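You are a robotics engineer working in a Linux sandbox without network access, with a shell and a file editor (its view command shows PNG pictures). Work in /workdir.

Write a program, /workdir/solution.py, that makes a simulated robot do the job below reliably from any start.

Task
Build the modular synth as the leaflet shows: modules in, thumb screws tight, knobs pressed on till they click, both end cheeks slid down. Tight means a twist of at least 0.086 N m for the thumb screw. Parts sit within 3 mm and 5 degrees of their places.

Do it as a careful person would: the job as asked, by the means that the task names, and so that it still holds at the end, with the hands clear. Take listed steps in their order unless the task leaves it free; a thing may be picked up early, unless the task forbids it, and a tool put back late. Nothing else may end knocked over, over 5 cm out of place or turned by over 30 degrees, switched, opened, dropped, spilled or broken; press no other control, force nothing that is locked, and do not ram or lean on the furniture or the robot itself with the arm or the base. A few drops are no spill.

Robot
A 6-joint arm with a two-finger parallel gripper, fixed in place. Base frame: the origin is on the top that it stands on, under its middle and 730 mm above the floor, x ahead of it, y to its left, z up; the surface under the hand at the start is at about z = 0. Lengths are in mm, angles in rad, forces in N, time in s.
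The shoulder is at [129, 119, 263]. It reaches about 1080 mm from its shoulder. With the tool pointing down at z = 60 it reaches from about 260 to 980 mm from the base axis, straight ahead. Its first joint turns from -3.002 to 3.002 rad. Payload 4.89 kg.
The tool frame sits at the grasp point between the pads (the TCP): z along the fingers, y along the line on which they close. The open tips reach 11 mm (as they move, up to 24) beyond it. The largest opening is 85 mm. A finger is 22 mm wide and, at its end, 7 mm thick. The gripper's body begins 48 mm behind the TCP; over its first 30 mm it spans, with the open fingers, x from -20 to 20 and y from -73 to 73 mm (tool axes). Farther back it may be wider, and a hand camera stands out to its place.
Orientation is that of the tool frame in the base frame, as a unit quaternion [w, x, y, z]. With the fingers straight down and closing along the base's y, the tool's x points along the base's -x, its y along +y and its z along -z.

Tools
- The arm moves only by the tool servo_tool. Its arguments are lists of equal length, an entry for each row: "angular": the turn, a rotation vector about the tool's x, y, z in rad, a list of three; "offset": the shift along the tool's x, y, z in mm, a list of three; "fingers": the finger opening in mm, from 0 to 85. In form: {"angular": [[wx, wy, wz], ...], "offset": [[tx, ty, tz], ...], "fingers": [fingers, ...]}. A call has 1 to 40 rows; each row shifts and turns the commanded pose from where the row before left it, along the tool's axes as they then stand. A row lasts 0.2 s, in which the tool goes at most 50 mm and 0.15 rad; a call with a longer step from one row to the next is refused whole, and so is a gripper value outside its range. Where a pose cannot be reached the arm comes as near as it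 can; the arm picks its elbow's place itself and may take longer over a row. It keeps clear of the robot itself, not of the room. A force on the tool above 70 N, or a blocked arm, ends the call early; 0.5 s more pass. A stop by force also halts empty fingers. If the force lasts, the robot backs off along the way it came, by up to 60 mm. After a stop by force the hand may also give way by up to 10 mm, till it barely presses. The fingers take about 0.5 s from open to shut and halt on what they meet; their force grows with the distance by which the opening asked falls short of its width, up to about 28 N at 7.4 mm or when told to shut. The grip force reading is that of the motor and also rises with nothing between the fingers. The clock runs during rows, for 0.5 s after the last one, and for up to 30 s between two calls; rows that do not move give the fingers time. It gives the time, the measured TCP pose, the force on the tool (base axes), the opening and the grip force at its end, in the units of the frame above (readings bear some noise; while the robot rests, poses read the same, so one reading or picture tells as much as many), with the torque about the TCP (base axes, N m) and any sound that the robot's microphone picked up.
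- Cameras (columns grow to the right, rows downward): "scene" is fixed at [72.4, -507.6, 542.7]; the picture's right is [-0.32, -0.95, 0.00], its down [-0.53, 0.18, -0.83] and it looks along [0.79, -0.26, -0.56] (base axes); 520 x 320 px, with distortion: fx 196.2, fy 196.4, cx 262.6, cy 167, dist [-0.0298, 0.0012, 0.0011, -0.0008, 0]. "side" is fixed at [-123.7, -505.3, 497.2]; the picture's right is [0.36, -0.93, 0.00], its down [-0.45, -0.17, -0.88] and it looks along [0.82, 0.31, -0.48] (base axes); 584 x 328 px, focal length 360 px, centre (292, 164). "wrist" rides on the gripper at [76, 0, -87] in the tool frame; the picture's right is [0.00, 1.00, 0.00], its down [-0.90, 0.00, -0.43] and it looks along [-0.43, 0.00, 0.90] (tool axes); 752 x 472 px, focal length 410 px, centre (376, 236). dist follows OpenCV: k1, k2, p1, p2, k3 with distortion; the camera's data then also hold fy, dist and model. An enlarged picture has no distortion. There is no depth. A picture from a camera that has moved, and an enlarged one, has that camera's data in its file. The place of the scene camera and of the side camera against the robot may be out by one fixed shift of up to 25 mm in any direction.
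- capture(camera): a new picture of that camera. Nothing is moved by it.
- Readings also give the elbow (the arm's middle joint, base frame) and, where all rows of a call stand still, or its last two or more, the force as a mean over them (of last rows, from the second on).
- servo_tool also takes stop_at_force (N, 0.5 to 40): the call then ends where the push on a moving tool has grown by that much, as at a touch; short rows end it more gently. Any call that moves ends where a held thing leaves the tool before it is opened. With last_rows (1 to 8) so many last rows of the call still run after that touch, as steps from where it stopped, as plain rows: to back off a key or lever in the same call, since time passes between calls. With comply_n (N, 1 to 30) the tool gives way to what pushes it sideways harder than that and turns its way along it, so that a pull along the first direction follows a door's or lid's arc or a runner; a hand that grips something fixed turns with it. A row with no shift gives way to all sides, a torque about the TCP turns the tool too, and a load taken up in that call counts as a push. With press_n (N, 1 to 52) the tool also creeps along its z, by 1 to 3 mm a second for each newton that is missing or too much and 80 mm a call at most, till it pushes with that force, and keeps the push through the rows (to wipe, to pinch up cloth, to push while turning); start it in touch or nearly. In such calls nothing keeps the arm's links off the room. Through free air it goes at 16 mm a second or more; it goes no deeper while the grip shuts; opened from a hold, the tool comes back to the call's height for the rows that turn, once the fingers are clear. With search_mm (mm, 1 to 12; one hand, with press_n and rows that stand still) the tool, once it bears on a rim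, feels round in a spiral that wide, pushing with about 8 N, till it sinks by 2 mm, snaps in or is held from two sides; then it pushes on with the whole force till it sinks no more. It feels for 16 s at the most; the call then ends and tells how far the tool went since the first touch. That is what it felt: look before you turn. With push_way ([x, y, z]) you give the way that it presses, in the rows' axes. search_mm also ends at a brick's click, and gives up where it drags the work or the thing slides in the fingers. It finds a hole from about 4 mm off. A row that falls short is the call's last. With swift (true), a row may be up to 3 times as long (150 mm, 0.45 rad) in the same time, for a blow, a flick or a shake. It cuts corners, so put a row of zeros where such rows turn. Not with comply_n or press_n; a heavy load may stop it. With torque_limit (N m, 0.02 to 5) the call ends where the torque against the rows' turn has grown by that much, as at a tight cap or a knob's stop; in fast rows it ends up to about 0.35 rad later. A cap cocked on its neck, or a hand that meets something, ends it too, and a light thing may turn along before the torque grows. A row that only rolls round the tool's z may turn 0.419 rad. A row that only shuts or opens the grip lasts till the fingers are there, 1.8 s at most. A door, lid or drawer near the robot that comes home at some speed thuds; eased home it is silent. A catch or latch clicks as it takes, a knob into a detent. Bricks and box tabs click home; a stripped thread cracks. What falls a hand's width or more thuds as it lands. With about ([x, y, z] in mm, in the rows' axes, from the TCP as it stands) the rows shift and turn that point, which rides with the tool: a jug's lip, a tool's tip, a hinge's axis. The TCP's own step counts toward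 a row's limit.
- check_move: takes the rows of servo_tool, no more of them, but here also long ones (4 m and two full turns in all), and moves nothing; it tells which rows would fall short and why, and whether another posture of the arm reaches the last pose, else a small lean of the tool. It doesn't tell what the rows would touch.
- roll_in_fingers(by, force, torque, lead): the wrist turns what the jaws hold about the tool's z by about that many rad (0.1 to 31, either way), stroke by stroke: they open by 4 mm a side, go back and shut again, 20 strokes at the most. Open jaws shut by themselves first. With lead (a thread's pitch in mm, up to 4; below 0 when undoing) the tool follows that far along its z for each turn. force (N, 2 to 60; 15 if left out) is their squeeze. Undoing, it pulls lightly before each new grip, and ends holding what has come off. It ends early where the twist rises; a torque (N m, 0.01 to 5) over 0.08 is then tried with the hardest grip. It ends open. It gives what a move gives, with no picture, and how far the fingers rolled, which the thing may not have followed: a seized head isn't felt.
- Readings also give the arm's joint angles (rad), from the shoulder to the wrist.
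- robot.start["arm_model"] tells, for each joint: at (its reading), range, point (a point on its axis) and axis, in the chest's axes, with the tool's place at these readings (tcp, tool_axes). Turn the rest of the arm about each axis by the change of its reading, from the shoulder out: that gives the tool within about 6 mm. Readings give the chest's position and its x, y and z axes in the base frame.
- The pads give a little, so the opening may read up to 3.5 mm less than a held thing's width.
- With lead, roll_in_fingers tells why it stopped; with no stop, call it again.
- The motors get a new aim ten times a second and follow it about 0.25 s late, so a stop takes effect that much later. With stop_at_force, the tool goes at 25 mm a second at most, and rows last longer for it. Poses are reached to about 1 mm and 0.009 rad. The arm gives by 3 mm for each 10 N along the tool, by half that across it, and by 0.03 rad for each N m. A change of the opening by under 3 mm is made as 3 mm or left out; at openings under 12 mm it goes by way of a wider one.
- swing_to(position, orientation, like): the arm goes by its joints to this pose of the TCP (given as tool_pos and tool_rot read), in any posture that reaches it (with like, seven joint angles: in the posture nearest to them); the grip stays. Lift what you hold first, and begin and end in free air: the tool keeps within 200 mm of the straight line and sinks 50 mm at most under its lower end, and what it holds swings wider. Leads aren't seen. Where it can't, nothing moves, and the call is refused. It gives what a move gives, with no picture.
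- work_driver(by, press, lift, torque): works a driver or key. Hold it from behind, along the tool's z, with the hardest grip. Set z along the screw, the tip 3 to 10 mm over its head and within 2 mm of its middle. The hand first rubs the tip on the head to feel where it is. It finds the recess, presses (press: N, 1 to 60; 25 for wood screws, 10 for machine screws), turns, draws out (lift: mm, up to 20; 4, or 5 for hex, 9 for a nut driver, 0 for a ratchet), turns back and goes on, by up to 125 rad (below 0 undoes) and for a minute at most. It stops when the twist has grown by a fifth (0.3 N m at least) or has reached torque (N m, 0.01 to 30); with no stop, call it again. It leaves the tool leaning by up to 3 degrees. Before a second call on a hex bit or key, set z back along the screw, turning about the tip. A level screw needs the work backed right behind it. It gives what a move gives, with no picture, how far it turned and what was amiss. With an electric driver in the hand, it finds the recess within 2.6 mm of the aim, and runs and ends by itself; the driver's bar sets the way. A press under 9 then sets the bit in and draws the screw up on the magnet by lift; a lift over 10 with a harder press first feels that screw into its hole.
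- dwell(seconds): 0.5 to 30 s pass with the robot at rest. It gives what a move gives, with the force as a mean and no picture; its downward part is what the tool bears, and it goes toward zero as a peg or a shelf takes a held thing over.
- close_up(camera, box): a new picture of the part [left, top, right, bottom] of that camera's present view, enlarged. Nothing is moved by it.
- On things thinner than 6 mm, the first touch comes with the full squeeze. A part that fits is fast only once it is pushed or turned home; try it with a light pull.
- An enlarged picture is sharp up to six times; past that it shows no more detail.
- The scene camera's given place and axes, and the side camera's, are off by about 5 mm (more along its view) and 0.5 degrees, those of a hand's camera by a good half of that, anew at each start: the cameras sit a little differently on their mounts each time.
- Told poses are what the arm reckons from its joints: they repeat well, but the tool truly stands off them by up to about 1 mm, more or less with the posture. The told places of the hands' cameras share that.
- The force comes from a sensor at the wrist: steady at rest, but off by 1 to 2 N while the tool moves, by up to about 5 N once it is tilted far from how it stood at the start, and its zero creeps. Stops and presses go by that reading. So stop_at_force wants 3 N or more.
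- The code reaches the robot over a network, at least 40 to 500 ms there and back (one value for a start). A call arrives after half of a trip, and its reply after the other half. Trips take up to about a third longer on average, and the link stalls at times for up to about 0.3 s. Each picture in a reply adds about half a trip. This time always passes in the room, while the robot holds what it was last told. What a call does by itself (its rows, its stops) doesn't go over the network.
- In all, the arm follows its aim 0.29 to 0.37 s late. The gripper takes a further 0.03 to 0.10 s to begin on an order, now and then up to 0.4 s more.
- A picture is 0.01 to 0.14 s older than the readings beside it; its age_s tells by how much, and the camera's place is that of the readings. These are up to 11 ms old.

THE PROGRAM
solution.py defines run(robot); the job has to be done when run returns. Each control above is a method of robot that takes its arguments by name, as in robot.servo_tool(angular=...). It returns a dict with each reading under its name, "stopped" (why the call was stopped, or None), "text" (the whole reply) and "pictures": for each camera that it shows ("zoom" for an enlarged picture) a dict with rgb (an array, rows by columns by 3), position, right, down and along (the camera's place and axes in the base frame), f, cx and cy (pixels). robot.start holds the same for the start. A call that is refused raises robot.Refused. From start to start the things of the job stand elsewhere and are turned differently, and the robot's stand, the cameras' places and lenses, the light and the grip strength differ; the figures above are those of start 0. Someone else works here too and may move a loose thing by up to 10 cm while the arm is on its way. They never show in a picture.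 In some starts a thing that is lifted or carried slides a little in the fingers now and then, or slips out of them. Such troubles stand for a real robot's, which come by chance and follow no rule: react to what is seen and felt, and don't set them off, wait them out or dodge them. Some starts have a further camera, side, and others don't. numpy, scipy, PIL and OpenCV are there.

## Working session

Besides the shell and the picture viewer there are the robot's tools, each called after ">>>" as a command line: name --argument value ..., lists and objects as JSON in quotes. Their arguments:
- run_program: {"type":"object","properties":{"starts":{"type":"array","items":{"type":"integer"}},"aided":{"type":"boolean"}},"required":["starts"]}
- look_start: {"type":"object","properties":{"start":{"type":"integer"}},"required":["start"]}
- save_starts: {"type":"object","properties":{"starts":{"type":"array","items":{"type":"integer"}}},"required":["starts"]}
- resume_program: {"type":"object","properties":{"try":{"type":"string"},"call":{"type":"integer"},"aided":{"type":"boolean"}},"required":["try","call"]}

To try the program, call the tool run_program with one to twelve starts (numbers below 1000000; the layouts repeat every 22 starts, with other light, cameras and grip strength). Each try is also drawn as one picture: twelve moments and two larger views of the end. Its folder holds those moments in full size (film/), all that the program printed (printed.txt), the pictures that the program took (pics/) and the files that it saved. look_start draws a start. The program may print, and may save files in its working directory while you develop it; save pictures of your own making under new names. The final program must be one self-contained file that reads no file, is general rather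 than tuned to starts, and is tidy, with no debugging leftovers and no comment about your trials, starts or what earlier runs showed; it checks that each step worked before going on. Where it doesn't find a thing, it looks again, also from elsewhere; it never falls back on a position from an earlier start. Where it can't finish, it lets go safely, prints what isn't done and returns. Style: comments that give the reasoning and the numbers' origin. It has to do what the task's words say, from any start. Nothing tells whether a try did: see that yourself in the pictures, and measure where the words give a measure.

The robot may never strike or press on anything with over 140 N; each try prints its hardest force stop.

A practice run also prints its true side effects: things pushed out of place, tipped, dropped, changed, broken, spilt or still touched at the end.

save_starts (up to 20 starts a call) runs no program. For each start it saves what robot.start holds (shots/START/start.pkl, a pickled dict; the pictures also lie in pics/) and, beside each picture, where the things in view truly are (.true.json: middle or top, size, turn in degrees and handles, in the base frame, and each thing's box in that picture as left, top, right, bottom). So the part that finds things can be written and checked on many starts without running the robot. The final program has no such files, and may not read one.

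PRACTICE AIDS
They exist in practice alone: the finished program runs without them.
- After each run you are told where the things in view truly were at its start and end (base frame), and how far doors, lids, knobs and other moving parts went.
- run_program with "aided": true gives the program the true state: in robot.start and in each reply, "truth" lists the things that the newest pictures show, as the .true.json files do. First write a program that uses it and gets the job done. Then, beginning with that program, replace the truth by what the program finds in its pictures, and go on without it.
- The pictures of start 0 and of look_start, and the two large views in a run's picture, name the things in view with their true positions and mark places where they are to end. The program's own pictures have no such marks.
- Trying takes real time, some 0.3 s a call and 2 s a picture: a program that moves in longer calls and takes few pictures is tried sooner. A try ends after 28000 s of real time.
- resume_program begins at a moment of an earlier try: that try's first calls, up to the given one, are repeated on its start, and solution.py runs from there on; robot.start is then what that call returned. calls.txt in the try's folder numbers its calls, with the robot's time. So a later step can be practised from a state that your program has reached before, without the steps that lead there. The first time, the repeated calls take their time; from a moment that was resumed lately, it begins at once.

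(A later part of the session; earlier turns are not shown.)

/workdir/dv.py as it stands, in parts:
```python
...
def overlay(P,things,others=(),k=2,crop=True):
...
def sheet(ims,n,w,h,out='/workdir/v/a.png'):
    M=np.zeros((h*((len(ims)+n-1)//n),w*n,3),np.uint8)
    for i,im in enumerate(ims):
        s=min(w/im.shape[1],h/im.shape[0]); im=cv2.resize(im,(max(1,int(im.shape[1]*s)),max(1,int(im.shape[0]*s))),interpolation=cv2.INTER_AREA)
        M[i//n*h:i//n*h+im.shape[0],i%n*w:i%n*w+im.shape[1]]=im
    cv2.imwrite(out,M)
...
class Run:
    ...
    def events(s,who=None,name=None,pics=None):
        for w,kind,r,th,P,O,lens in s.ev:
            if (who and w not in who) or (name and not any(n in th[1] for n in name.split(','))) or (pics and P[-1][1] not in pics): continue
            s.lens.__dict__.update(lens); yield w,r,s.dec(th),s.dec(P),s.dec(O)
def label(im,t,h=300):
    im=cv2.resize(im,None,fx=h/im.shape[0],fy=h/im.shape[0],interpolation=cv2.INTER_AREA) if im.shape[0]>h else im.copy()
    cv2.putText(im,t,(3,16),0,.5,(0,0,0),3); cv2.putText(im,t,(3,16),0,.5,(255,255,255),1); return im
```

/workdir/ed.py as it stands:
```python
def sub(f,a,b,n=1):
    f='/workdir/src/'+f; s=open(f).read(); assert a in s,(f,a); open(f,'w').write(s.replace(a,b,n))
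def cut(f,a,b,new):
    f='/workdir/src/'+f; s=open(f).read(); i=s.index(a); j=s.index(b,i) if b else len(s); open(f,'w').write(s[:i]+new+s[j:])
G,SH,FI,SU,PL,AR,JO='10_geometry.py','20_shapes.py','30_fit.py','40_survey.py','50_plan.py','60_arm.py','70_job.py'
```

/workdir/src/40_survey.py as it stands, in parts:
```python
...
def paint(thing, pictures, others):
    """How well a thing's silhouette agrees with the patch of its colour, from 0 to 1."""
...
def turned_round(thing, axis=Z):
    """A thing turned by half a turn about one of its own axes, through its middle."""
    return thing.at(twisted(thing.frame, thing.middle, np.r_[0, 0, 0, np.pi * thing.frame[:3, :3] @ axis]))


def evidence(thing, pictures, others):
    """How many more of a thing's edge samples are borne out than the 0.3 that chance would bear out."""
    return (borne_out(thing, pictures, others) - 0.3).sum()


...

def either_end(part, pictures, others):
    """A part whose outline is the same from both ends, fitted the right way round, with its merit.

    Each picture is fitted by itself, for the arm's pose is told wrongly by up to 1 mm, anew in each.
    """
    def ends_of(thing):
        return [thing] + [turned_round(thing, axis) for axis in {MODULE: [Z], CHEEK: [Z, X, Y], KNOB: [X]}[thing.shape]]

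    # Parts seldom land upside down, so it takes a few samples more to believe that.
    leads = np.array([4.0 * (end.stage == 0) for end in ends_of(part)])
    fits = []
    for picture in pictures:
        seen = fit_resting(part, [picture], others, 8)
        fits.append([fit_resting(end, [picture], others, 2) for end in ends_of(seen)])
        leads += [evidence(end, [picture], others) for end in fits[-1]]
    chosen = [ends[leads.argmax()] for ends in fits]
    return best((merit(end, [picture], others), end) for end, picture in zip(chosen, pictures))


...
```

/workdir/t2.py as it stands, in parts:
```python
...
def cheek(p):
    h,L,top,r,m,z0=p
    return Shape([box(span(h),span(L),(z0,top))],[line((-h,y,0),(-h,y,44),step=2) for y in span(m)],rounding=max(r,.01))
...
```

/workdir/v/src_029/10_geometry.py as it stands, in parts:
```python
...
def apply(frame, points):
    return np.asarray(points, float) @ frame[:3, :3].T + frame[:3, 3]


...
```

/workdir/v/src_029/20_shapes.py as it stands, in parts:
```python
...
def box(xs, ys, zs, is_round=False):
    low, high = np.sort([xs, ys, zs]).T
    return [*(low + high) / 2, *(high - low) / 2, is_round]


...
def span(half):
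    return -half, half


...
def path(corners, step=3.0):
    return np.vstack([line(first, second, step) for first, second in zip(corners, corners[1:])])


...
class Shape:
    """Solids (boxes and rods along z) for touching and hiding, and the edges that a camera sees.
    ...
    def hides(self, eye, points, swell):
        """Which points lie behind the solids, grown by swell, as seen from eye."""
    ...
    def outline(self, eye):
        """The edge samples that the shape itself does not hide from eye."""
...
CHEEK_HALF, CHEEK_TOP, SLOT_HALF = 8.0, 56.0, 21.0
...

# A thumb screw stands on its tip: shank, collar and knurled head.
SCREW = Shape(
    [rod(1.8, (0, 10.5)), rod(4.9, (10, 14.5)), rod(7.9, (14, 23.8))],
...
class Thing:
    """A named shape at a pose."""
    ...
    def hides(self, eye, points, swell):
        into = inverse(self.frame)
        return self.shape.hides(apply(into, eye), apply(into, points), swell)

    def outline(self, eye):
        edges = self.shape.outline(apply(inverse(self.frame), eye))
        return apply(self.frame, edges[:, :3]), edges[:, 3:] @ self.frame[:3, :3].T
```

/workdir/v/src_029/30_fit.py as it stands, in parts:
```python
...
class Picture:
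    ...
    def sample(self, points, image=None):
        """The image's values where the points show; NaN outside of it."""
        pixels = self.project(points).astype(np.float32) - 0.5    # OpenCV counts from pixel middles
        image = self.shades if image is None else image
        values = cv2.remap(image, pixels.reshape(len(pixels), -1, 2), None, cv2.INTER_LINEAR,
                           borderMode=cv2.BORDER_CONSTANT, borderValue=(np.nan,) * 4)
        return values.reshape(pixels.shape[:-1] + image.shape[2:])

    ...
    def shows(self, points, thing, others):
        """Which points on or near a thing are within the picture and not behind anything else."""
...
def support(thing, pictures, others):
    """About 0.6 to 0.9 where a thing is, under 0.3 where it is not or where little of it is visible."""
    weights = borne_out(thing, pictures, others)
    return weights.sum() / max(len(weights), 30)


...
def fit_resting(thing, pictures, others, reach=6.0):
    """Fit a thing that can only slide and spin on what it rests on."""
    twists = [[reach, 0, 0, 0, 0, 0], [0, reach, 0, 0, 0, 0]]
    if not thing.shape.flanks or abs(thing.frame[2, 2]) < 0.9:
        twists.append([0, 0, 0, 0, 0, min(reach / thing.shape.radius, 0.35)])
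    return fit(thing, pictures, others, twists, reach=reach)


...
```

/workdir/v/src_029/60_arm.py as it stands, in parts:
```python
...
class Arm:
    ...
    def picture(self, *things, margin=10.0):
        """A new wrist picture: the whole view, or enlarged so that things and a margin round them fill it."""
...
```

View /workdir/v/a.png

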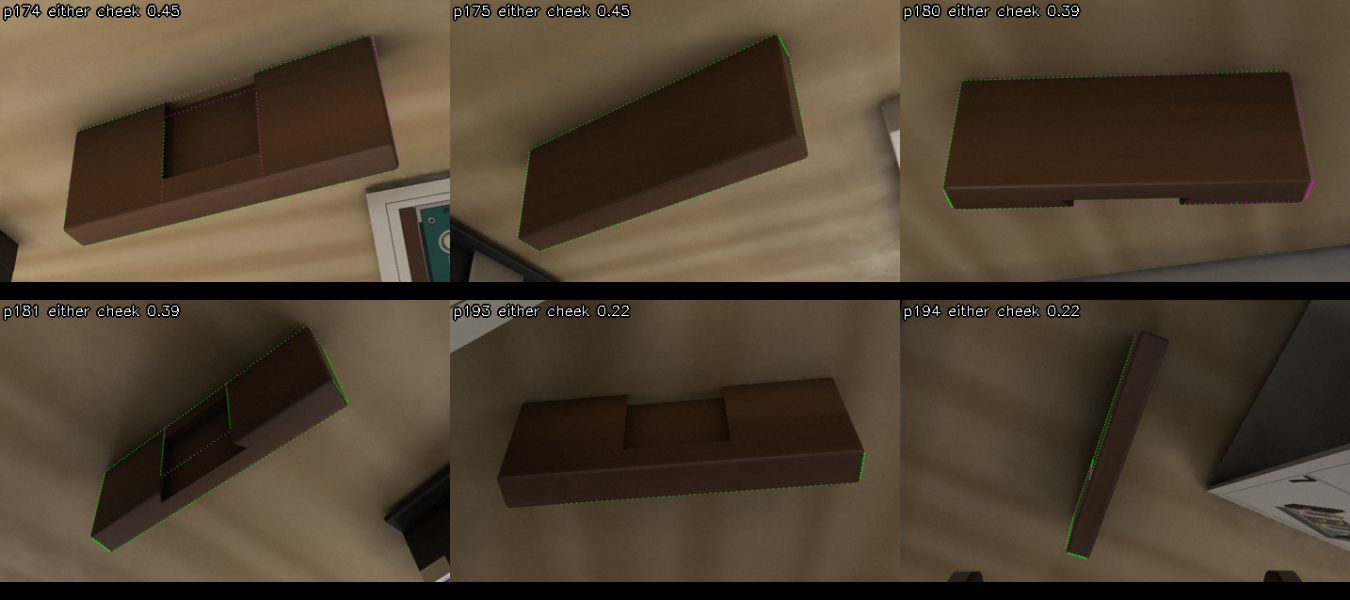

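```bash
cd /workdir; cat > t36.py <<'E'
from dv import *
import re
def notch(c,P):
    inside,beside=(np.median(P.sample(apply(c.frame,[(-5.5,s*y,1) for y in ys for s in (-1,1)]),P.tints)[:,2]) for ys in ((4,10,16),(27,33,39)))
    return np.nan_to_num(inside-beside)
for run in sorted(glob.glob('runs/02[23479]_*'))[int(sys.argv[1])::2]:
    if not os.path.exists(run+'/events.pkl'): continue
    R=Run(run); log=open(run+'/log.txt').read(); o=[]
    for w,r,th,P,O in itertools.islice(R.events(who=['either'],name='cheek'),5):
        m=re.search(r' p%d .*TRUE.*tilt (\w+)'%P[-1].index,log); tilt=m.group(1) if m else '?'
        sc=np.zeros(4); ev=np.zeros(4); sp=[]
        for p in P:
            seen=fit_resting(th,[p],O,4); ends=[fit_resting(e,[p],O,2) for e in [seen]+[turned_round(seen,a) for a in (Z,X,Y)]]
            sc+=[notch(e,p) for e in ends]; ev+=[evidence(e,[p],O) for e in ends]; sp.append((support(ends[0],[p],O),paint(ends[0],[p],O)))
        a=max(sp,key=lambda s:s[0]*s[1]); dn=sc[0]-sc[1:].max(); de=ev[0]-ev[1:].max()
        if dn<.25 or r<.4 or th.stage: o.append(f'[p{P[-1].index} s{th.stage} t{tilt} dn{dn:.2f} de{de:.0f} sup{a[0]:.2f} paint{a[1]:.2f}]')
        open(f'/tmp/notch{sys.argv[1]}.txt','a').write(f'{dn} {de} {a[0]} {a[1]} {th.stage}\n')
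    if o: print(run[5:],*o,flush=True)
E
rm -f /tmp/notch?.txt; ./py t36.py 0 > /tmp/o1.txt 2>&1 & ./py t36.py 1 > /tmp/o2.txt 2>&1; wait; cat /tmp/o1.txt /tmp/o2.txt; cat /tmp/notch?.txt | python -c "
import sys,numpy as np
a=np.loadtxt(sys.stdin); a=a[a[:,4]==0]; print(len(a)); print(np.percentile(a,[0,5,25,50,95],axis=0).round(2))"
```

```text
023_start1 [p108 s0 t0 dn0.24 de3 sup0.75 paint0.67] [p162 s0 t0 dn0.26 de24 sup0.82 paint0.90] [p169 s0 t? dn0.11 de8 sup0.81 paint0.57] [p181 s0 t? dn0.18 de12 sup0.81 paint0.63] [p193 s0 t? dn0.19 de11 sup0.82 paint0.63]
023_start8 [p197 s0 t0 dn0.24 de19 sup0.88 paint0.70]
024_start35 [p135 s0 t0 dn0.20 de21 sup0.91 paint0.86]
024_start37 [p191 s0 t0 dn0.20 de12 sup0.89 paint0.76]
027_start45 [p160 s0 t0 dn-0.05 de13 sup0.75 paint0.67] [p167 s0 t0 dn0.24 de26 sup0.90 paint0.79]
027_start53 [p196 s0 t0 dn0.19 de2 sup0.75 paint0.71]
029_start61 [p258 s0 t0 dn0.23 de31 sup0.73 paint0.84]
029_start63 [p175 s2 t0 dn-0.50 de4 sup0.85 paint0.53] [p178 s1 t90 dn-0.09 de22 sup0.74 paint0.73] [p181 s0 t180 dn-0.01 de8 sup0.77 paint0.50] [p194 s0 t? dn-0.52 de6 sup0.92 paint0.24] [p196 s0 t? dn-0.79 de1 sup0.64 paint0.45]
029_start67 [p134 s0 t0 dn0.12 de13 sup0.72 paint0.50] [p141 s0 t0 dn0.14 de30 sup0.89 paint0.64]
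023_start10 [p137 s0 t? dn0.48 de17 sup0.87 paint0.83] [p149 s0 t0 dn0.47 de18 sup0.88 paint0.82]
023_start12 [p136 s0 t0 dn0.37 de11 sup0.66 paint0.67]
023_start3 [p137 s0 t0 dn-0.23 de2 sup0.71 paint0.77]
023_start5 [p175 s0 t0 dn0.52 de10 sup0.76 paint0.76]
023_start9 [p179 s0 t0 dn0.25 de8 sup0.74 paint0.76]
024_start36 [p137 s0 t0 dn0.19 de6 sup0.87 paint0.80]
024_start38 [p239 s0 t0 dn0.20 de15 sup0.87 paint0.86]
024_start42 [p129 s2 t0 dn-0.52 de-1 sup0.76 paint0.78] [p142 s2 t90 dn0.79 de18 sup0.63 paint0.93] [p145 s1 t90 dn1.06 de23 sup0.79 paint0.67] [p155 s0 t0 dn0.43 de6 sup0.66 paint0.55]
027_start48 [p131 s0 t0 dn0.23 de17 sup0.89 paint0.63]
027_start52 [p144 s0 t0 dn0.25 de10 sup0.82 paint0.58]
029_start58 [p161 s2 t90 dn-0.39 de10 sup0.78 paint0.86] [p164 s1 t90 dn1.19 de8 sup0.75 paint0.66] [p174 s0 t0 dn0.17 de10 sup0.87 paint0.82]
93
[[-0.79  0.15  0.64  0.24  0.  ]
 [ 0.06  1.95  0.71  0.5   0.  ]
 [ 0.26  8.98  0.76  0.63  0.  ]
 [ 0.39 16.47  0.83  0.69  0.  ]
 [ 0.59 27.21  0.9   0.85  0.  ]]
```

```bash
cd /workdir; cat > /tmp/e.py <<'E'
from ed import *
sub(SH,'''
# A thumb screw stands on its tip''','''# The wood round the slot, which is 6.4 mm deep.
SLOTTED = Shape([box((6.4 - CHEEK_HALF, CHEEK_HALF), span(68.8), (0, CHEEK_TOP)), box(span(CHEEK_HALF), span(68.8), (46, CHEEK_TOP))]
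                + [box(span(CHEEK_HALF), (side * SLOT_HALF, side * 68.8), (0, CHEEK_TOP)) for side in (-1, 1)])

# A thumb screw stands on its tip''')
sub(SU,'def either_end(','''def notch_evidence(cheek, picture, others):
    """How many sight lines through the open end of a cheek's slot show something other than its wood, less the rest.

    The slot's own edges are dark on dark, but its end cuts a plain notch into the outline.
    """
    total, eye, wood = 0.0, picture.eye, Thing("wood", SLOTTED, cheek.frame)
    for x, z in itertools.product((-7, -5.5, -4), (1.2, 2.5, 4)):
        inside, beside = (apply(cheek.frame, [(x, y, z) for y in ys]) for ys in (range(-16, 17, 8), (-36, -28, 28, 36)))
        inside = inside[picture.shows(inside, cheek, others) & ~wood.hides(eye, 2 * inside - eye, 0.8)]
        if len(inside):
            # Wood against wood differs by under 0.1, and against the table by 0.4 or more.
            contrast = np.linalg.norm(picture.sample(inside) - np.median(picture.sample(beside), axis=0), axis=1)
            total += np.nansum(np.clip(contrast / 0.25 - 1, -1, 1))
    return total


def either_end(''')
E
./py /tmp/e.py; sed -i 's/^def notch(c,P):/def notch0(c,P):/; s/notch(e,p) for/notch_evidence(e,p,O) for/; s/if dn<.25 or r<.4 or th.stage/if dn<8 or th.stage/; s/sup{a\[0\]:.2f} paint{a\[1\]:.2f}/{sc.round()}/; s/dn:.2f/dn:.0f/' t36.py; rm -f /tmp/notch?.txt; ./py t36.py 0 > /tmp/o1.txt 2>&1 & ./py t36.py 1 > /tmp/o2.txt 2>&1; wait; cat /tmp/o1.txt /tmp/o2.txt; cat /tmp/notch?.txt | python -c "
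import sys,numpy as np
a=np.loadtxt(sys.stdin); a=a[a[:,4]==0]; print(len(a)); print(np.percentile(a,[0,5,25,50,95],axis=0).round(2))"
```

```text
029_start63 [p175 s2 t0 dn-30 de4 [-12.  -8.  18. -19.]] [p178 s1 t90 dn-10 de22 [-10.   0.   0.  -3.]] [p181 s0 t180 dn-36 de8 [-26.  -9.  10. -25.]] [p194 s0 t? dn-10 de6 [-10.   0.   0.   0.]] [p196 s0 t? dn-11 de1 [-11.   0.  -3.   0.]]
023_start3 [p137 s0 t0 dn-16 de2 [-16.   0.   0. -29.]]
024_start42 [p129 s2 t0 dn-33 de-1 [-13.  -8.  19. -25.]] [p142 s2 t90 dn19 de18 [19.  0.  0. -8.]] [p145 s1 t90 dn15 de23 [15.  0.  0. -4.]]
029_start58 [p161 s2 t90 dn-26 de10 [-26.   0.   0. -12.]] [p164 s1 t90 dn15 de8 [15.  0.  0. -4.]]
93
[[-35.7    0.15   0.64   0.24   0.  ]
 [ 12.86   1.95   0.71   0.5    0.  ]
 [ 21.9    8.98   0.76   0.63   0.  ]
 [ 25.59  16.47   0.83   0.69   0.  ]
 [ 37.99  27.21   0.9    0.85   0.  ]]
```

```bash
cd /workdir; cat > /tmp/a.py <<'E'
from dv import *
ims=[]
for run,pic in (('023_start3',137),('029_start58',161),('029_start63',178)):
    w,r,th,P,O=list(Run(run).events(who=['either'],pics=[pic]))[-1]
    for p in P:
        t=fit_resting(th,[p],O,4); ims.append(label(overlay(p,[t],O),f'{run} {p.index} {notch_evidence(t,p,O):.0f}'))
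sheet(ims,2,600,300)
E
./py /tmp/a.py; grep -A3 ' p137 ' runs/023_start3/log.txt | grep 'either\|TRUE' | head -3 | cut -c1-200; grep ' p161 ' runs/029_start58/log.txt | grep 'either\|TRUE\|ODD' | head -3| cut -c1-200
```

```text
 478 p137   1646     either_end 0.47 <cheek [ 917.  -531.8   28. ] yaw -4.9> stage 0
 478 p137   1646     -> True <cheek [ 917.  -531.8   28. ] yaw -4.9> TRUE [917.0, -531.0, 28.0] yaw 175.0 tilt 0
 534 p161   1850     either_end 0.67 <cheek [ 319.7 -455.4    8. ] yaw -94.9 z[0.09, 1.0, -0.0]> stage 2
 534 p161   1850     -> True <cheek [ 319.7 -455.4    8. ] yaw -94.9 z[0.09, 1.0, -0.0]> TRUE [320.0, -455.0, 8.0] yaw -95.0 tilt 90
```

View /workdir/v/a.png

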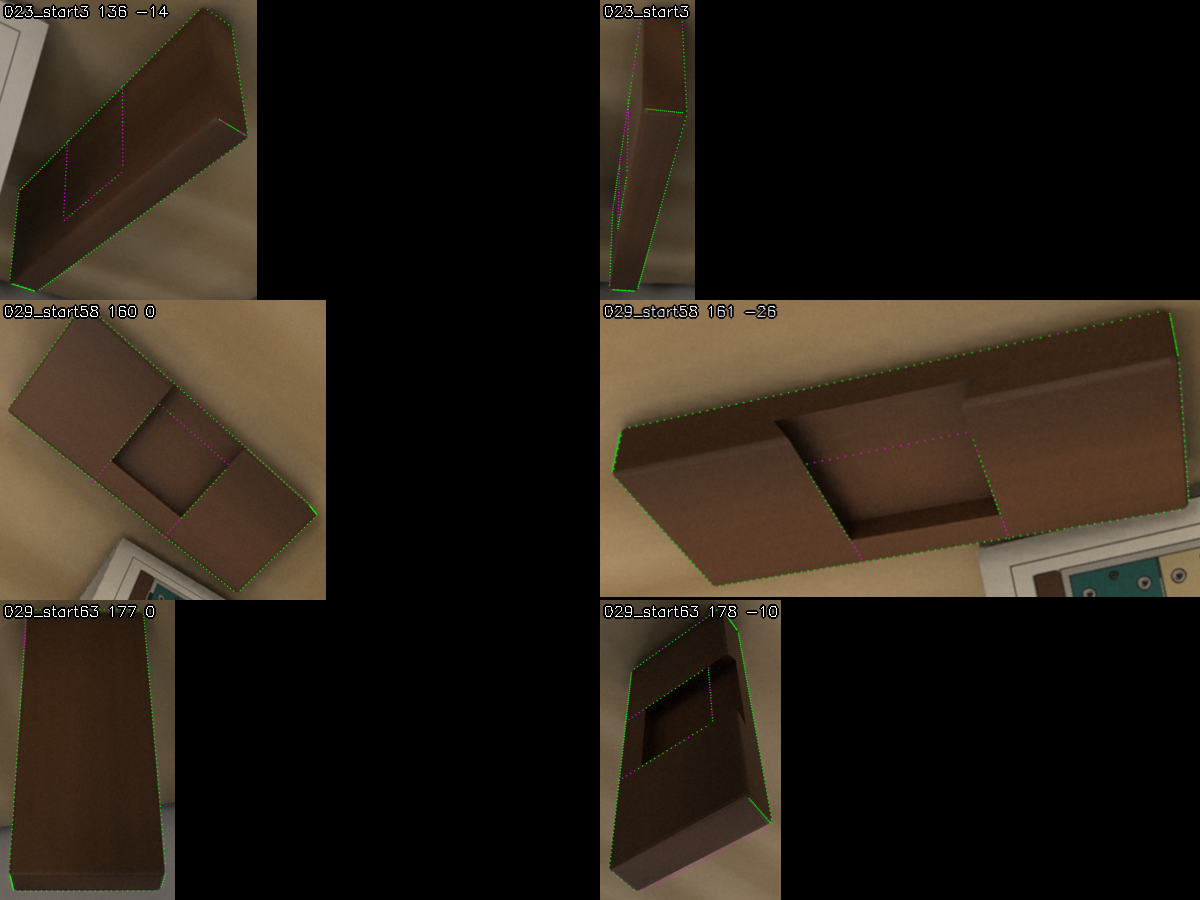

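```bash
cd /workdir && ls && wc -l src/*.py && cat src/00_head.py src/10_geometry.py src/20_shapes.py
```

```text
base.py
build.py
c0.npy
data
dev_collect.py
dev_tail.py
dv.py
e1.py
e2.py
ed.py
ev.py
geo0.py
lg.sh
lint.py
mont.py
p.py
pics
py
rs.py
runs
shots
solution.py
src
st1.py
st2.py
start0
t1.py
t10.py
t11.py
t12.py
t13.py
t14.py
t15.py
t16.py
t17.py
t18.py
t19.py
t2.py
t20.py
t21.py
t22.py
t23.py
t24.py
t25.py
t26.py
t27.py
t28.py
t29.py
t3.py
t30.py
t31.py
t32.py
t33.py
t34.py
t35.py
t36.py
t4.py
t5.py
t6.py
t7.py
t8.py
t9.py
tools_truth.py
v
x1.py
x2.py
x3.py
x4.py
     9 src/00_head.py
   149 src/10_geometry.py
   281 src/20_shapes.py
   267 src/30_fit.py
   325 src/40_survey.py
   461 src/50_plan.py
    99 src/60_arm.py
   526 src/70_job.py
  2117 total
"""Builds the modular synth: four modules, four thumb screws, eight knobs and two end cheeks.

Only the wrist camera is used. An overview from ten places finds the parts by their colours; each one is
then measured from close by, by laying the edges of its known shape on the picture. A planner picks a
grasp that also works at the part's seat, and where there is none, it first sets the part down in a free
place. Part and seat are measured together just before they meet, the last millimetres go by touch, and
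every step is checked before the next one begins. After any mishap the table is looked over anew.
"""

import collections
import contextlib
import copy
import functools
import heapq
import itertools

import cv2
import numpy as np
from scipy import ndimage, optimize, spatial
from scipy.spatial.transform import Rotation

X, Y, Z = np.eye(3)
DEG = np.pi / 180


class Trouble(Exception):
    """A step did not work. The message says which, and what was seen or felt."""


class Lost(Trouble):
    """A thing is not where it was last seen."""


class Blocked(Trouble):
    """The arm cannot get to where it is sent."""


def best(pairs):
    """Of pairs of a rating and something, the one that is rated highest."""
    return max(pairs, key=lambda pair: pair[0])


# ------------------------------------------------------------------------------------------------
# Poses: 4 x 4 matrices, lengths in mm
# ------------------------------------------------------------------------------------------------

def pose(axes=np.eye(3), place=(0, 0, 0)):
    matrix = np.eye(4)
    matrix[:3, :3], matrix[:3, 3] = axes, place
    return matrix


def shift(place):
    return pose(place=place)


def turn(vector):
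    return pose(Rotation.from_rotvec(vector).as_matrix())


def flat(x, y, yaw, z=0.0):
    """The pose of a thing that stands level."""
    return shift((x, y, z)) @ turn(yaw * Z)


def inverse(frame):
    return pose(frame[:3, :3].T, -frame[:3, :3].T @ frame[:3, 3])


def apply(frame, points):
    return np.asarray(points, float) @ frame[:3, :3].T + frame[:3, 3]


def unit(vectors):
    return vectors / np.maximum(np.linalg.norm(vectors, axis=-1, keepdims=True), 1e-9)


def yaw_of(frame):
    return np.arctan2(frame[1, 0], frame[0, 0])


def heading(angle):
    return np.array([np.cos(angle), np.sin(angle), 0.0])


def turn_between(first, second):
    """The rotation vector from one pose to another, in the first one's axes."""
    return Rotation.from_matrix(first[:3, :3].T @ second[:3, :3]).as_rotvec()


def distance(first, second):
    return np.linalg.norm(first[:3, 3] - second[:3, 3])


def angle_between(first, second):
    return np.linalg.norm(turn_between(first, second))


def downward(yaw, pitch=0.0, roll=0.0):
    """Tool axes with the fingers down and the camera looking towards yaw.

    A positive pitch swings the fingertips back towards the camera's side, which puts the camera on top.
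    """
    return turn(yaw * Z) @ pose(np.diag([-1.0, 1.0, -1.0])) @ turn(pitch * Y) @ turn(roll * X)


class Kinematics:
    """The arm in closed form: a turning base, three parallel joints and two more at the wrist."""

    def __init__(self, start):
        model = start["arm_model"]
        points, axes = np.array(model["point"]), np.array(model["axis"])
        tcp, across = np.array(model["tcp"]), axes[1]
        wrist = points[6] + axes[6] * ((points[5] - points[6]) @ axes[6])
        self.shoulder = points[0] + start["chest position"]
        self.upper, self.fore, self.link = (
            np.linalg.norm(np.cross(far - near, across))
            for near, far in ((points[1], points[3]), (points[3], points[4]), (points[4], wrist)))
        self.sideways = (wrist - points[0]) @ across
        self.tool = np.linalg.norm(tcp - wrist)
        self.ranges = np.delete(model["range"], 2, axis=0)     # the third entry is a dummy joint

    def chain(self, joints):
        """The tool's pose, the elbow, the forearm's end and the arm's sideways direction."""
        base, lift, bend, pitch, swing, roll = joints
        out, across = heading(base), heading(base + np.pi / 2)
        elbow = self.shoulder + self.upper * (np.sin(lift) * out + np.cos(lift) * Z)
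        end = elbow + self.fore * (np.sin(lift + bend) * out + np.cos(lift + bend) * Z)
        frame = turn(base * Z) @ turn((lift + bend - pitch) * Y)
        wrist = end + self.link * frame[:3, 0] + self.sideways * across
        frame = frame @ turn((np.pi / 2 - swing) * X) @ downward(-roll)
        return pose(frame[:3, :3], wrist + self.tool * frame[:3, 2]), elbow, end, across

    def solve(self, tool):
        """Joint angles for a tool pose in the start's posture, or None if there are none to spare."""
        along = tool[:3, 2]
        wrist = tool[:3, 3] - self.tool * along - self.shoulder
        radius = np.hypot(wrist[0], wrist[1])
        if radius < 1.2 * self.sideways:
            return None
        base = np.arctan2(wrist[1], wrist[0]) - np.arcsin(self.sideways / radius)
        out, across = heading(base), heading(base + np.pi / 2)
        swing = np.arccos(np.clip(along @ across, -1, 1))
        lean = np.arctan2(-along @ out, -along[2])
        ahead, up = wrist @ out - self.link * np.cos(lean), wrist[2] + self.link * np.sin(lean)
        cosine = (ahead ** 2 + up ** 2 - self.upper ** 2 - self.fore ** 2) / (2 * self.upper * self.fore)
        if abs(cosine) > 1 or np.sin(swing) < 0.3:
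            return None
        bend = np.arccos(cosine)
        lift = np.arctan2(ahead, up) - np.arctan2(self.fore * np.sin(bend), self.upper + self.fore * cosine)
        back = -(np.cos(lean) * out - np.sin(lean) * Z)
        roll = np.arctan2(np.cross(along, back) @ tool[:3, 0], back @ tool[:3, 0])
        joints = np.array([base, lift, bend, lift + bend - lean, swing, roll])
        # The elbow needs more room than the rest: nearly straight, it swings far for a millimetre, and
        # folded, it brings the wrist against the shoulder.
        spare = np.array([0.05, 0.05, 0.13, 0.05, 0.05, 0.08])
        inside = (joints > self.ranges[:, 0] + spare) & (joints < self.ranges[:, 1] - spare)
        return joints if inside.all() else None


# ------------------------------------------------------------------------------------------------
# Shapes: the kit's parts and the hand, as measured in close pictures from several sides
# ------------------------------------------------------------------------------------------------

def box(xs, ys, zs, is_round=False):
    low, high = np.sort([xs, ys, zs]).T
    return [*(low + high) / 2, *(high - low) / 2, is_round]


def rod(radius, zs, x=0.0, y=0.0):
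    return box((x - radius, x + radius), (y - radius, y + radius), zs, True)


def span(half):
    return -half, half


def line(first, second, step=3.0):
    """Edge samples are rows of a point and the edge's direction there."""
    first, second = np.array(first, float), np.array(second, float)
    count = max(1, round(np.linalg.norm(second - first) / step))
    points = first + np.outer((np.arange(count) + 0.5) / count, second - first)
    return np.c_[points, np.tile(unit(second - first), (count, 1))]


def path(corners, step=3.0):
    return np.vstack([line(first, second, step) for first, second in zip(corners, corners[1:])])


def oblong(xs, ys, z, step=3.0):
    return path([(xs[i], ys[j], z) for i, j in ((0, 0), (1, 0), (1, 1), (0, 1), (0, 0))], step)


def circle(radius, z, x=0.0, y=0.0, count=16):
    angles = (np.arange(count) + 0.5) * 2 * np.pi / count
    cos, sin = np.cos(angles), np.sin(angles)
    return np.c_[x + radius * cos, y + radius * sin, np.full(count, z), -sin, cos, np.zeros(count)]


class Shape:
    """Solids (boxes and rods along z) for touching and hiding, and the edges that a camera sees.

    Some outlines depend on the line of sight: flanks lists (radius, from, to) for round things, and
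    rounding is the radius of the edges of a block that shows no sharp edge but its silhouette. The
    edges in under lie in deep shadow unless the thing has toppled and is seen from its side or below.
    """

    def __init__(self, solids, edges=(np.zeros((0, 6)),), flanks=(), rounding=0.0, under=()):
        self.solids = solids = np.array(solids, float)
        self.middles, self.halves, self.is_round = solids[:, :3], solids[:, 3:6], solids[:, 6] > 0
        self.edges, self.flanks, self.rounding, self.under = np.vstack(edges), flanks, rounding, under
        self.low, self.high = (self.middles - self.halves).min(axis=0), (self.middles + self.halves).max(axis=0)
        self.middle, self.radius = (self.low + self.high) / 2, np.linalg.norm(self.high - self.low) / 2
        self.bulk = np.average(self.middles, axis=0, weights=self.halves.prod(axis=1))

    def gap(self, points):
        """The distance from each point to the nearest solid, below zero inside."""
        offsets = np.abs(points[:, None] - self.middles)
        beyond = offsets - self.halves
        radial = np.hypot(offsets[..., 0], offsets[..., 1]) - self.halves[:, 0]
        beyond[..., 0] = np.where(self.is_round, radial, beyond[..., 0])
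        beyond[..., 1] = np.where(self.is_round, -np.inf, beyond[..., 1])
        outside = np.linalg.norm(np.maximum(beyond, 0), axis=2)
        return (outside + np.minimum(beyond.max(axis=2), 0)).min(axis=1)

    def hides(self, eye, points, swell):
        """Which points lie behind the solids, grown by swell, as seen from eye."""
        rays, start, halves = (points - eye)[:, None] + 1e-9, eye - self.middles, self.halves + swell
        first, second = (-halves - start) / rays, (halves - start) / rays
        enter, leave = np.minimum(first, second).max(axis=2), np.maximum(first, second).min(axis=2)
        square = (rays[..., :2] ** 2).sum(axis=2)
        nearest = -(rays[..., :2] * start[:, :2]).sum(axis=2) / square
        chord = nearest ** 2 - ((start[:, :2] ** 2).sum(axis=1) - halves[:, 0] ** 2) / square
        chord = np.where(self.is_round, np.sign(chord) * np.sqrt(np.abs(chord)), np.inf)
        enter, leave = np.maximum(enter, nearest - chord), np.minimum(leave, nearest + chord)
        return (np.maximum(enter, 0) < np.minimum(leave, 1)).any(axis=1)

    def outline(self, eye):
        """The edge samples that the shape itself does not hide from eye."""
        edges = [self.edges, *(self.under if unit(eye - self.middle)[2] < 0.4 else ())]
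        for radius, low, high in self.flanks:
            reach = np.hypot(eye[0], eye[1])
            for side in (-1, 1) if reach > 2 * radius else ():
                x, y, _ = radius * heading(np.arctan2(eye[1], eye[0]) + side * np.arccos(radius / reach))
                edges.append(line((x, y, low), (x, y, high), step=0.8))
        for along, first, second in (np.roll(np.eye(3), roll, axis=0) for roll in range(3) if self.rounding):
            core = self.halves[0] - self.rounding
            for one, other in itertools.product((first, -first), (second, -second)):
                middle = self.middles[0] + (one + other) * core
                if (one @ (eye - middle)) * (other @ (eye - middle)) < 0:
                    out = unit(np.cross(along, eye - middle))
                    middle = middle + self.rounding * out * np.sign(out @ (one + other))
                    edges.append(line(middle - along * core, middle + along * core, step=2))
        edges = np.vstack(edges)
        return edges[~self.hides(eye, edges[:, :3], -0.25 - 0.3 * self.rounding)]

    def skin(self, index, step):
        """Points about step apart all over one solid."""
        half = self.halves[index]
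        axes = [np.linspace(-size, size, int(np.ceil(2 * size / step)) + 1) for size in half]
        points = np.stack(np.meshgrid(*axes), axis=-1).reshape(-1, 3)
        points = points[(np.abs(points) > half - 1e-6).any(axis=1)]
        if self.is_round[index]:
            points[:, :2] *= half[0] / np.maximum(np.hypot(points[:, :1], points[:, 1:2]), half[0])
        return points + self.middles[index]

    def points(self):
        return np.vstack([self.skin(index, max(self.radius / 7, 4)) for index in range(len(self.solids))])


# The skiff: x along its rails, y towards the rear rail, which has the threaded holes.
BAYS = (-76.95, -25.65, 25.65, 76.95)
RAIL_TOP, RAIL_END, FLOOR_TOP = 52.0, 106.7, 7.0
HOLE_Y, SHAFT_Y, JACK = 58.9, 25.0, (16.0, -51.0)
SKIFF = Shape(
    [box(span(RAIL_END), span(68.8), (0, RAIL_TOP)), box(span(124), span(69), (0, FLOOR_TOP)),
     box(span(113.2), span(24), (0, 49.5))],
    [oblong(span(RAIL_END), (side * 51.2, side * 68.8), RAIL_TOP) for side in (-1, 1)]
    + [circle(1.9, RAIL_TOP, x, HOLE_Y, count=10) for x in BAYS])

# A module: a can under a panel with a handle and two shafts. Its y is the skiff's once it is seated.
PANEL_TOP, PANEL_THICK = 28.0, 2.0
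MODULE = Shape(
    [box(span(25.15), span(64.2), (PANEL_TOP - PANEL_THICK, PANEL_TOP)), box(span(22), span(50), (0, 26.5)),
     box(span(6), span(11), (27, 47.5))]
    + [rod(radius, (27, top), 0, y) for y in span(SHAFT_Y) for radius, top in ((3, 43), (5.5, 31))]
    + [rod(4, (27, 30.7), x, JACK[1]) for x in span(JACK[0])],
    [oblong(span(25.15), span(64.2), PANEL_TOP)]
    + [circle(radius, PANEL_TOP, 0, y, count=24) for y in span(SHAFT_Y) for radius in (10.6, 12.5)]
    + [circle(2.5, PANEL_TOP, 0, y, count=10) for y in span(HOLE_Y)]
    + [circle(radius, 30.7, x, JACK[1], count=10) for x in span(JACK[0]) for radius in (1.6, 3.9)],
    under=[oblong(span(21.7), span(49.7), z) for z in (0.3, PANEL_TOP - PANEL_THICK)]
    + [oblong(span(5.7), span(10.7), 47.2)]
    + [line((x, y, 1), (x, y, 25)) for x in span(21.6) for y in span(49.6)])
MODULE_SEATED = RAIL_TOP - (PANEL_TOP - PANEL_THICK)


@functools.cache
def skiff_with(modules):
    """The skiff and its first modules as one shape, for their panels hide most of its own edges."""
    offsets = [np.array([x, 0, MODULE_SEATED, 0, 0, 0, 0]) for x in BAYS[:modules]]
    return Shape(np.vstack([SKIFF.solids, *(MODULE.solids + offset for offset in offsets)]),
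                 [SKIFF.edges, *(MODULE.edges + offset[:6] for offset in offsets)])


# An end cheek: its slot opens downward and towards -x.
CHEEK_HALF, CHEEK_TOP, SLOT_HALF = 8.0, 56.0, 21.0
CHEEK = Shape(
    [box(span(CHEEK_HALF), span(68.8), (0.4, CHEEK_TOP - 0.4))],
    [line((-CHEEK_HALF, y, 0), (-CHEEK_HALF, y, 44), step=2) for y in span(SLOT_HALF)]
    + [line((-CHEEK_HALF, -SLOT_HALF, 46), (-CHEEK_HALF, SLOT_HALF, 46), step=2)]
    + [line((-6.5, y, CHEEK_TOP - 0.7), (6.5, y, CHEEK_TOP - 0.7), step=0.7) for y in span(68.7)], rounding=1.5)
# The wood round the slot, which is 6.4 mm deep.
SLOTTED = Shape([box((6.4 - CHEEK_HALF, CHEEK_HALF), span(68.8), (0, CHEEK_TOP)), box(span(CHEEK_HALF), span(68.8), (46, CHEEK_TOP))]
                + [box(span(CHEEK_HALF), (side * SLOT_HALF, side * 68.8), (0, CHEEK_TOP)) for side in (-1, 1)])

# A thumb screw stands on its tip: shank, collar and knurled head.
SCREW = Shape(
    [rod(1.8, (0, 10.5)), rod(4.9, (10, 14.5)), rod(7.9, (14, 23.8))],
    [circle(7.9, 14, count=32), circle(7.7, 23.8, count=32), circle(4.9, 10, count=20), circle(0.85, 0, count=8)],
    [(1.8, 1.5, 10), (4.9, 10, 14), (7.9, 14, 23.5)])

KNOB_TOP = 17.0
KNOB = Shape(
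    [rod(9.5, (0, 15.4)), rod(8, (15, KNOB_TOP))],
    [circle(9.5, 0, count=32), circle(9.5, 15.4, count=32), circle(8, KNOB_TOP, count=32), circle(3.2, 0, count=24)],
    [(9.5, 0, 15.4)])


def resting(shape, degrees, axis=Y):
    """A shape's pose on the table when it is tipped over by so much, with its bulk above the origin."""
    tipped = turn(degrees * DEG * axis)
    x, y, _ = apply(tipped, shape.bulk)
    return shift((-x, -y, -apply(tipped, shape.points)[:, 2].min())) @ tipped


# How each part can come to rest, by stages. From the first it can be taken to its seat, and each other
# one is a quarter turn of the hand or less from the one before. The angles follow from the solids.
RESTS = {
    MODULE: [[resting(MODULE, angle) for angle in angles] for angles in ((0,), span(83), (*span(134.5), 180))],
    CHEEK: [[resting(CHEEK, 0)], [resting(CHEEK, angle, X) for angle in span(90)],
            [resting(CHEEK, angle) for angle in (*span(90), 180)]],
    SCREW: [[resting(SCREW, angle)] for angle in (90, 180)],
    KNOB: [[resting(KNOB, angle)] for angle in (0, 90, 180)],
}

# A wooden strip, in whose holes screws may stand.
STRIP_TOP, STRIP_HOLES = 18.0, (-75.0, -25.0, 25.0, 75.0)
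STRIP = Shape(
    [box(span(100), span(17.8), (0, STRIP_TOP))],
    [oblong(span(100), span(17.8), STRIP_TOP)] + [circle(2.5, STRIP_TOP, x, count=8) for x in STRIP_HOLES])

# A leaflet's sheet, from the middle of its lower edge. It leans back by 30 degrees on a hollow stand.
LEAFLET_HALF, LEAFLET_LENGTH, LEAFLET_LEAN, LEAFLET_FOOT = 210.0, 304.0, 30 * DEG, 195.0
LEAFLET = Shape(
    [box(span(LEAFLET_HALF), (-4, 0), (0, LEAFLET_LENGTH)),
     box(span(LEAFLET_HALF - 20), (-100, 0), (0, LEAFLET_LENGTH))],
    [path([(x, 0, z) for x, z in ((-LEAFLET_HALF, LEAFLET_LENGTH), (-LEAFLET_HALF, 0), (LEAFLET_HALF, 0),
                                  (LEAFLET_HALF, LEAFLET_LENGTH))], step=8)])

PAD_HALF, PAD_THICK = 11.0, 7.0


def tip_depth(opening):
    """How far the fingertips reach beyond the TCP. They swing on links of 57 mm, farthest near 10 mm."""
    return 24 - 57.15 + np.sqrt(57.15 ** 2 - (opening / 2 - 4.9) ** 2)


class Hand:
    """The gripper, its camera and the last wrist joint in the tool frame, at one opening."""

    def __init__(self, opening):
        tip, inner = tip_depth(opening), opening / 2
        # Each solid with the room that it has to keep and the spacing of the points that stand for it.
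        parts = [(box(span(20), span(40), (-95, -46)), 5, 15), (rod(38, (-135, -78)), 6, 14),
                 (rod(40, (-200, -135)), 10, 20), (box((36, 99), span(13), (-120, -83)), 6, 12),
                 (box((-56, -36), span(20), (-126, -82)), 6, 14)]
        for side in (-1, 1):
            def finger(half, near, far, zs):
                return box(span(half), (side * near, side * far), zs)
            parts += [(finger(PAD_HALF, inner, inner + PAD_THICK, (tip - 37.5, tip)), 0.7, 5),
                      (finger(7.5, inner + PAD_THICK, inner + 13.5, (tip - 40, tip - 4.5)), 1.2, 6),
                      (finger(14, inner, inner + 33, (tip - 58, tip - 39)), 3, 10),
                      (finger(14, 35, 62 + opening / 8, (-85, tip - 55)), 4, 15)]
        self.shape = Shape([solid for solid, _, _ in parts])
        skins = [self.shape.skin(index, step) for index, (_, _, step) in enumerate(parts)]
        self.points = np.vstack(skins)
        self.room = np.concatenate([np.full(len(skin), part[1]) for skin, part in zip(skins, parts)])
        # Only the fingers may go so low that they could meet a small thing that was overlooked.
        self.floor = self.room + 20 * (self.room > 3)
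        # What can come between the camera and the work: the fingers, with their links' front edges.
        self.fingers = Shape([solid for solid, _, _ in parts[5:]])


@functools.cache
def hand_at(opening):
    return Hand(opening)


class Thing:
    """A named shape at a pose."""

    def __init__(self, name, shape, frame):
        self.name, self.shape, self.frame = name, shape, frame

    def at(self, frame):
        return Thing(self.name, self.shape, frame)

    @property
    def middle(self):
        return apply(self.frame, self.shape.middle)

    @property
    def bulk(self):
        return apply(self.frame, self.shape.bulk)

    @property
    def points(self):
        return apply(self.frame, self.shape.points)

    @property
    def stage(self):
        """At which stage of RESTS a part is. One that leans on something is past them all."""
        up = self.frame[2, :3]
        up = np.array([-np.hypot(up[0], up[1]), 0, up[2]]) if self.shape.flanks else up
        stages = [stage for stage, rests in enumerate(RESTS[self.shape]) for rest in rests if rest[2, :3] @ up > 0.99]
        return 0 if up[2] > 0.99 else min(stages, default=len(RESTS[self.shape]))

    def gap(self, points):
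        return self.shape.gap(apply(inverse(self.frame), points))

    def hides(self, eye, points, swell):
        into = inverse(self.frame)
        return self.shape.hides(apply(into, eye), apply(into, points), swell)

    def outline(self, eye):
        edges = self.shape.outline(apply(inverse(self.frame), eye))
        return apply(self.frame, edges[:, :3]), edges[:, 3:] @ self.frame[:3, :3].T
```

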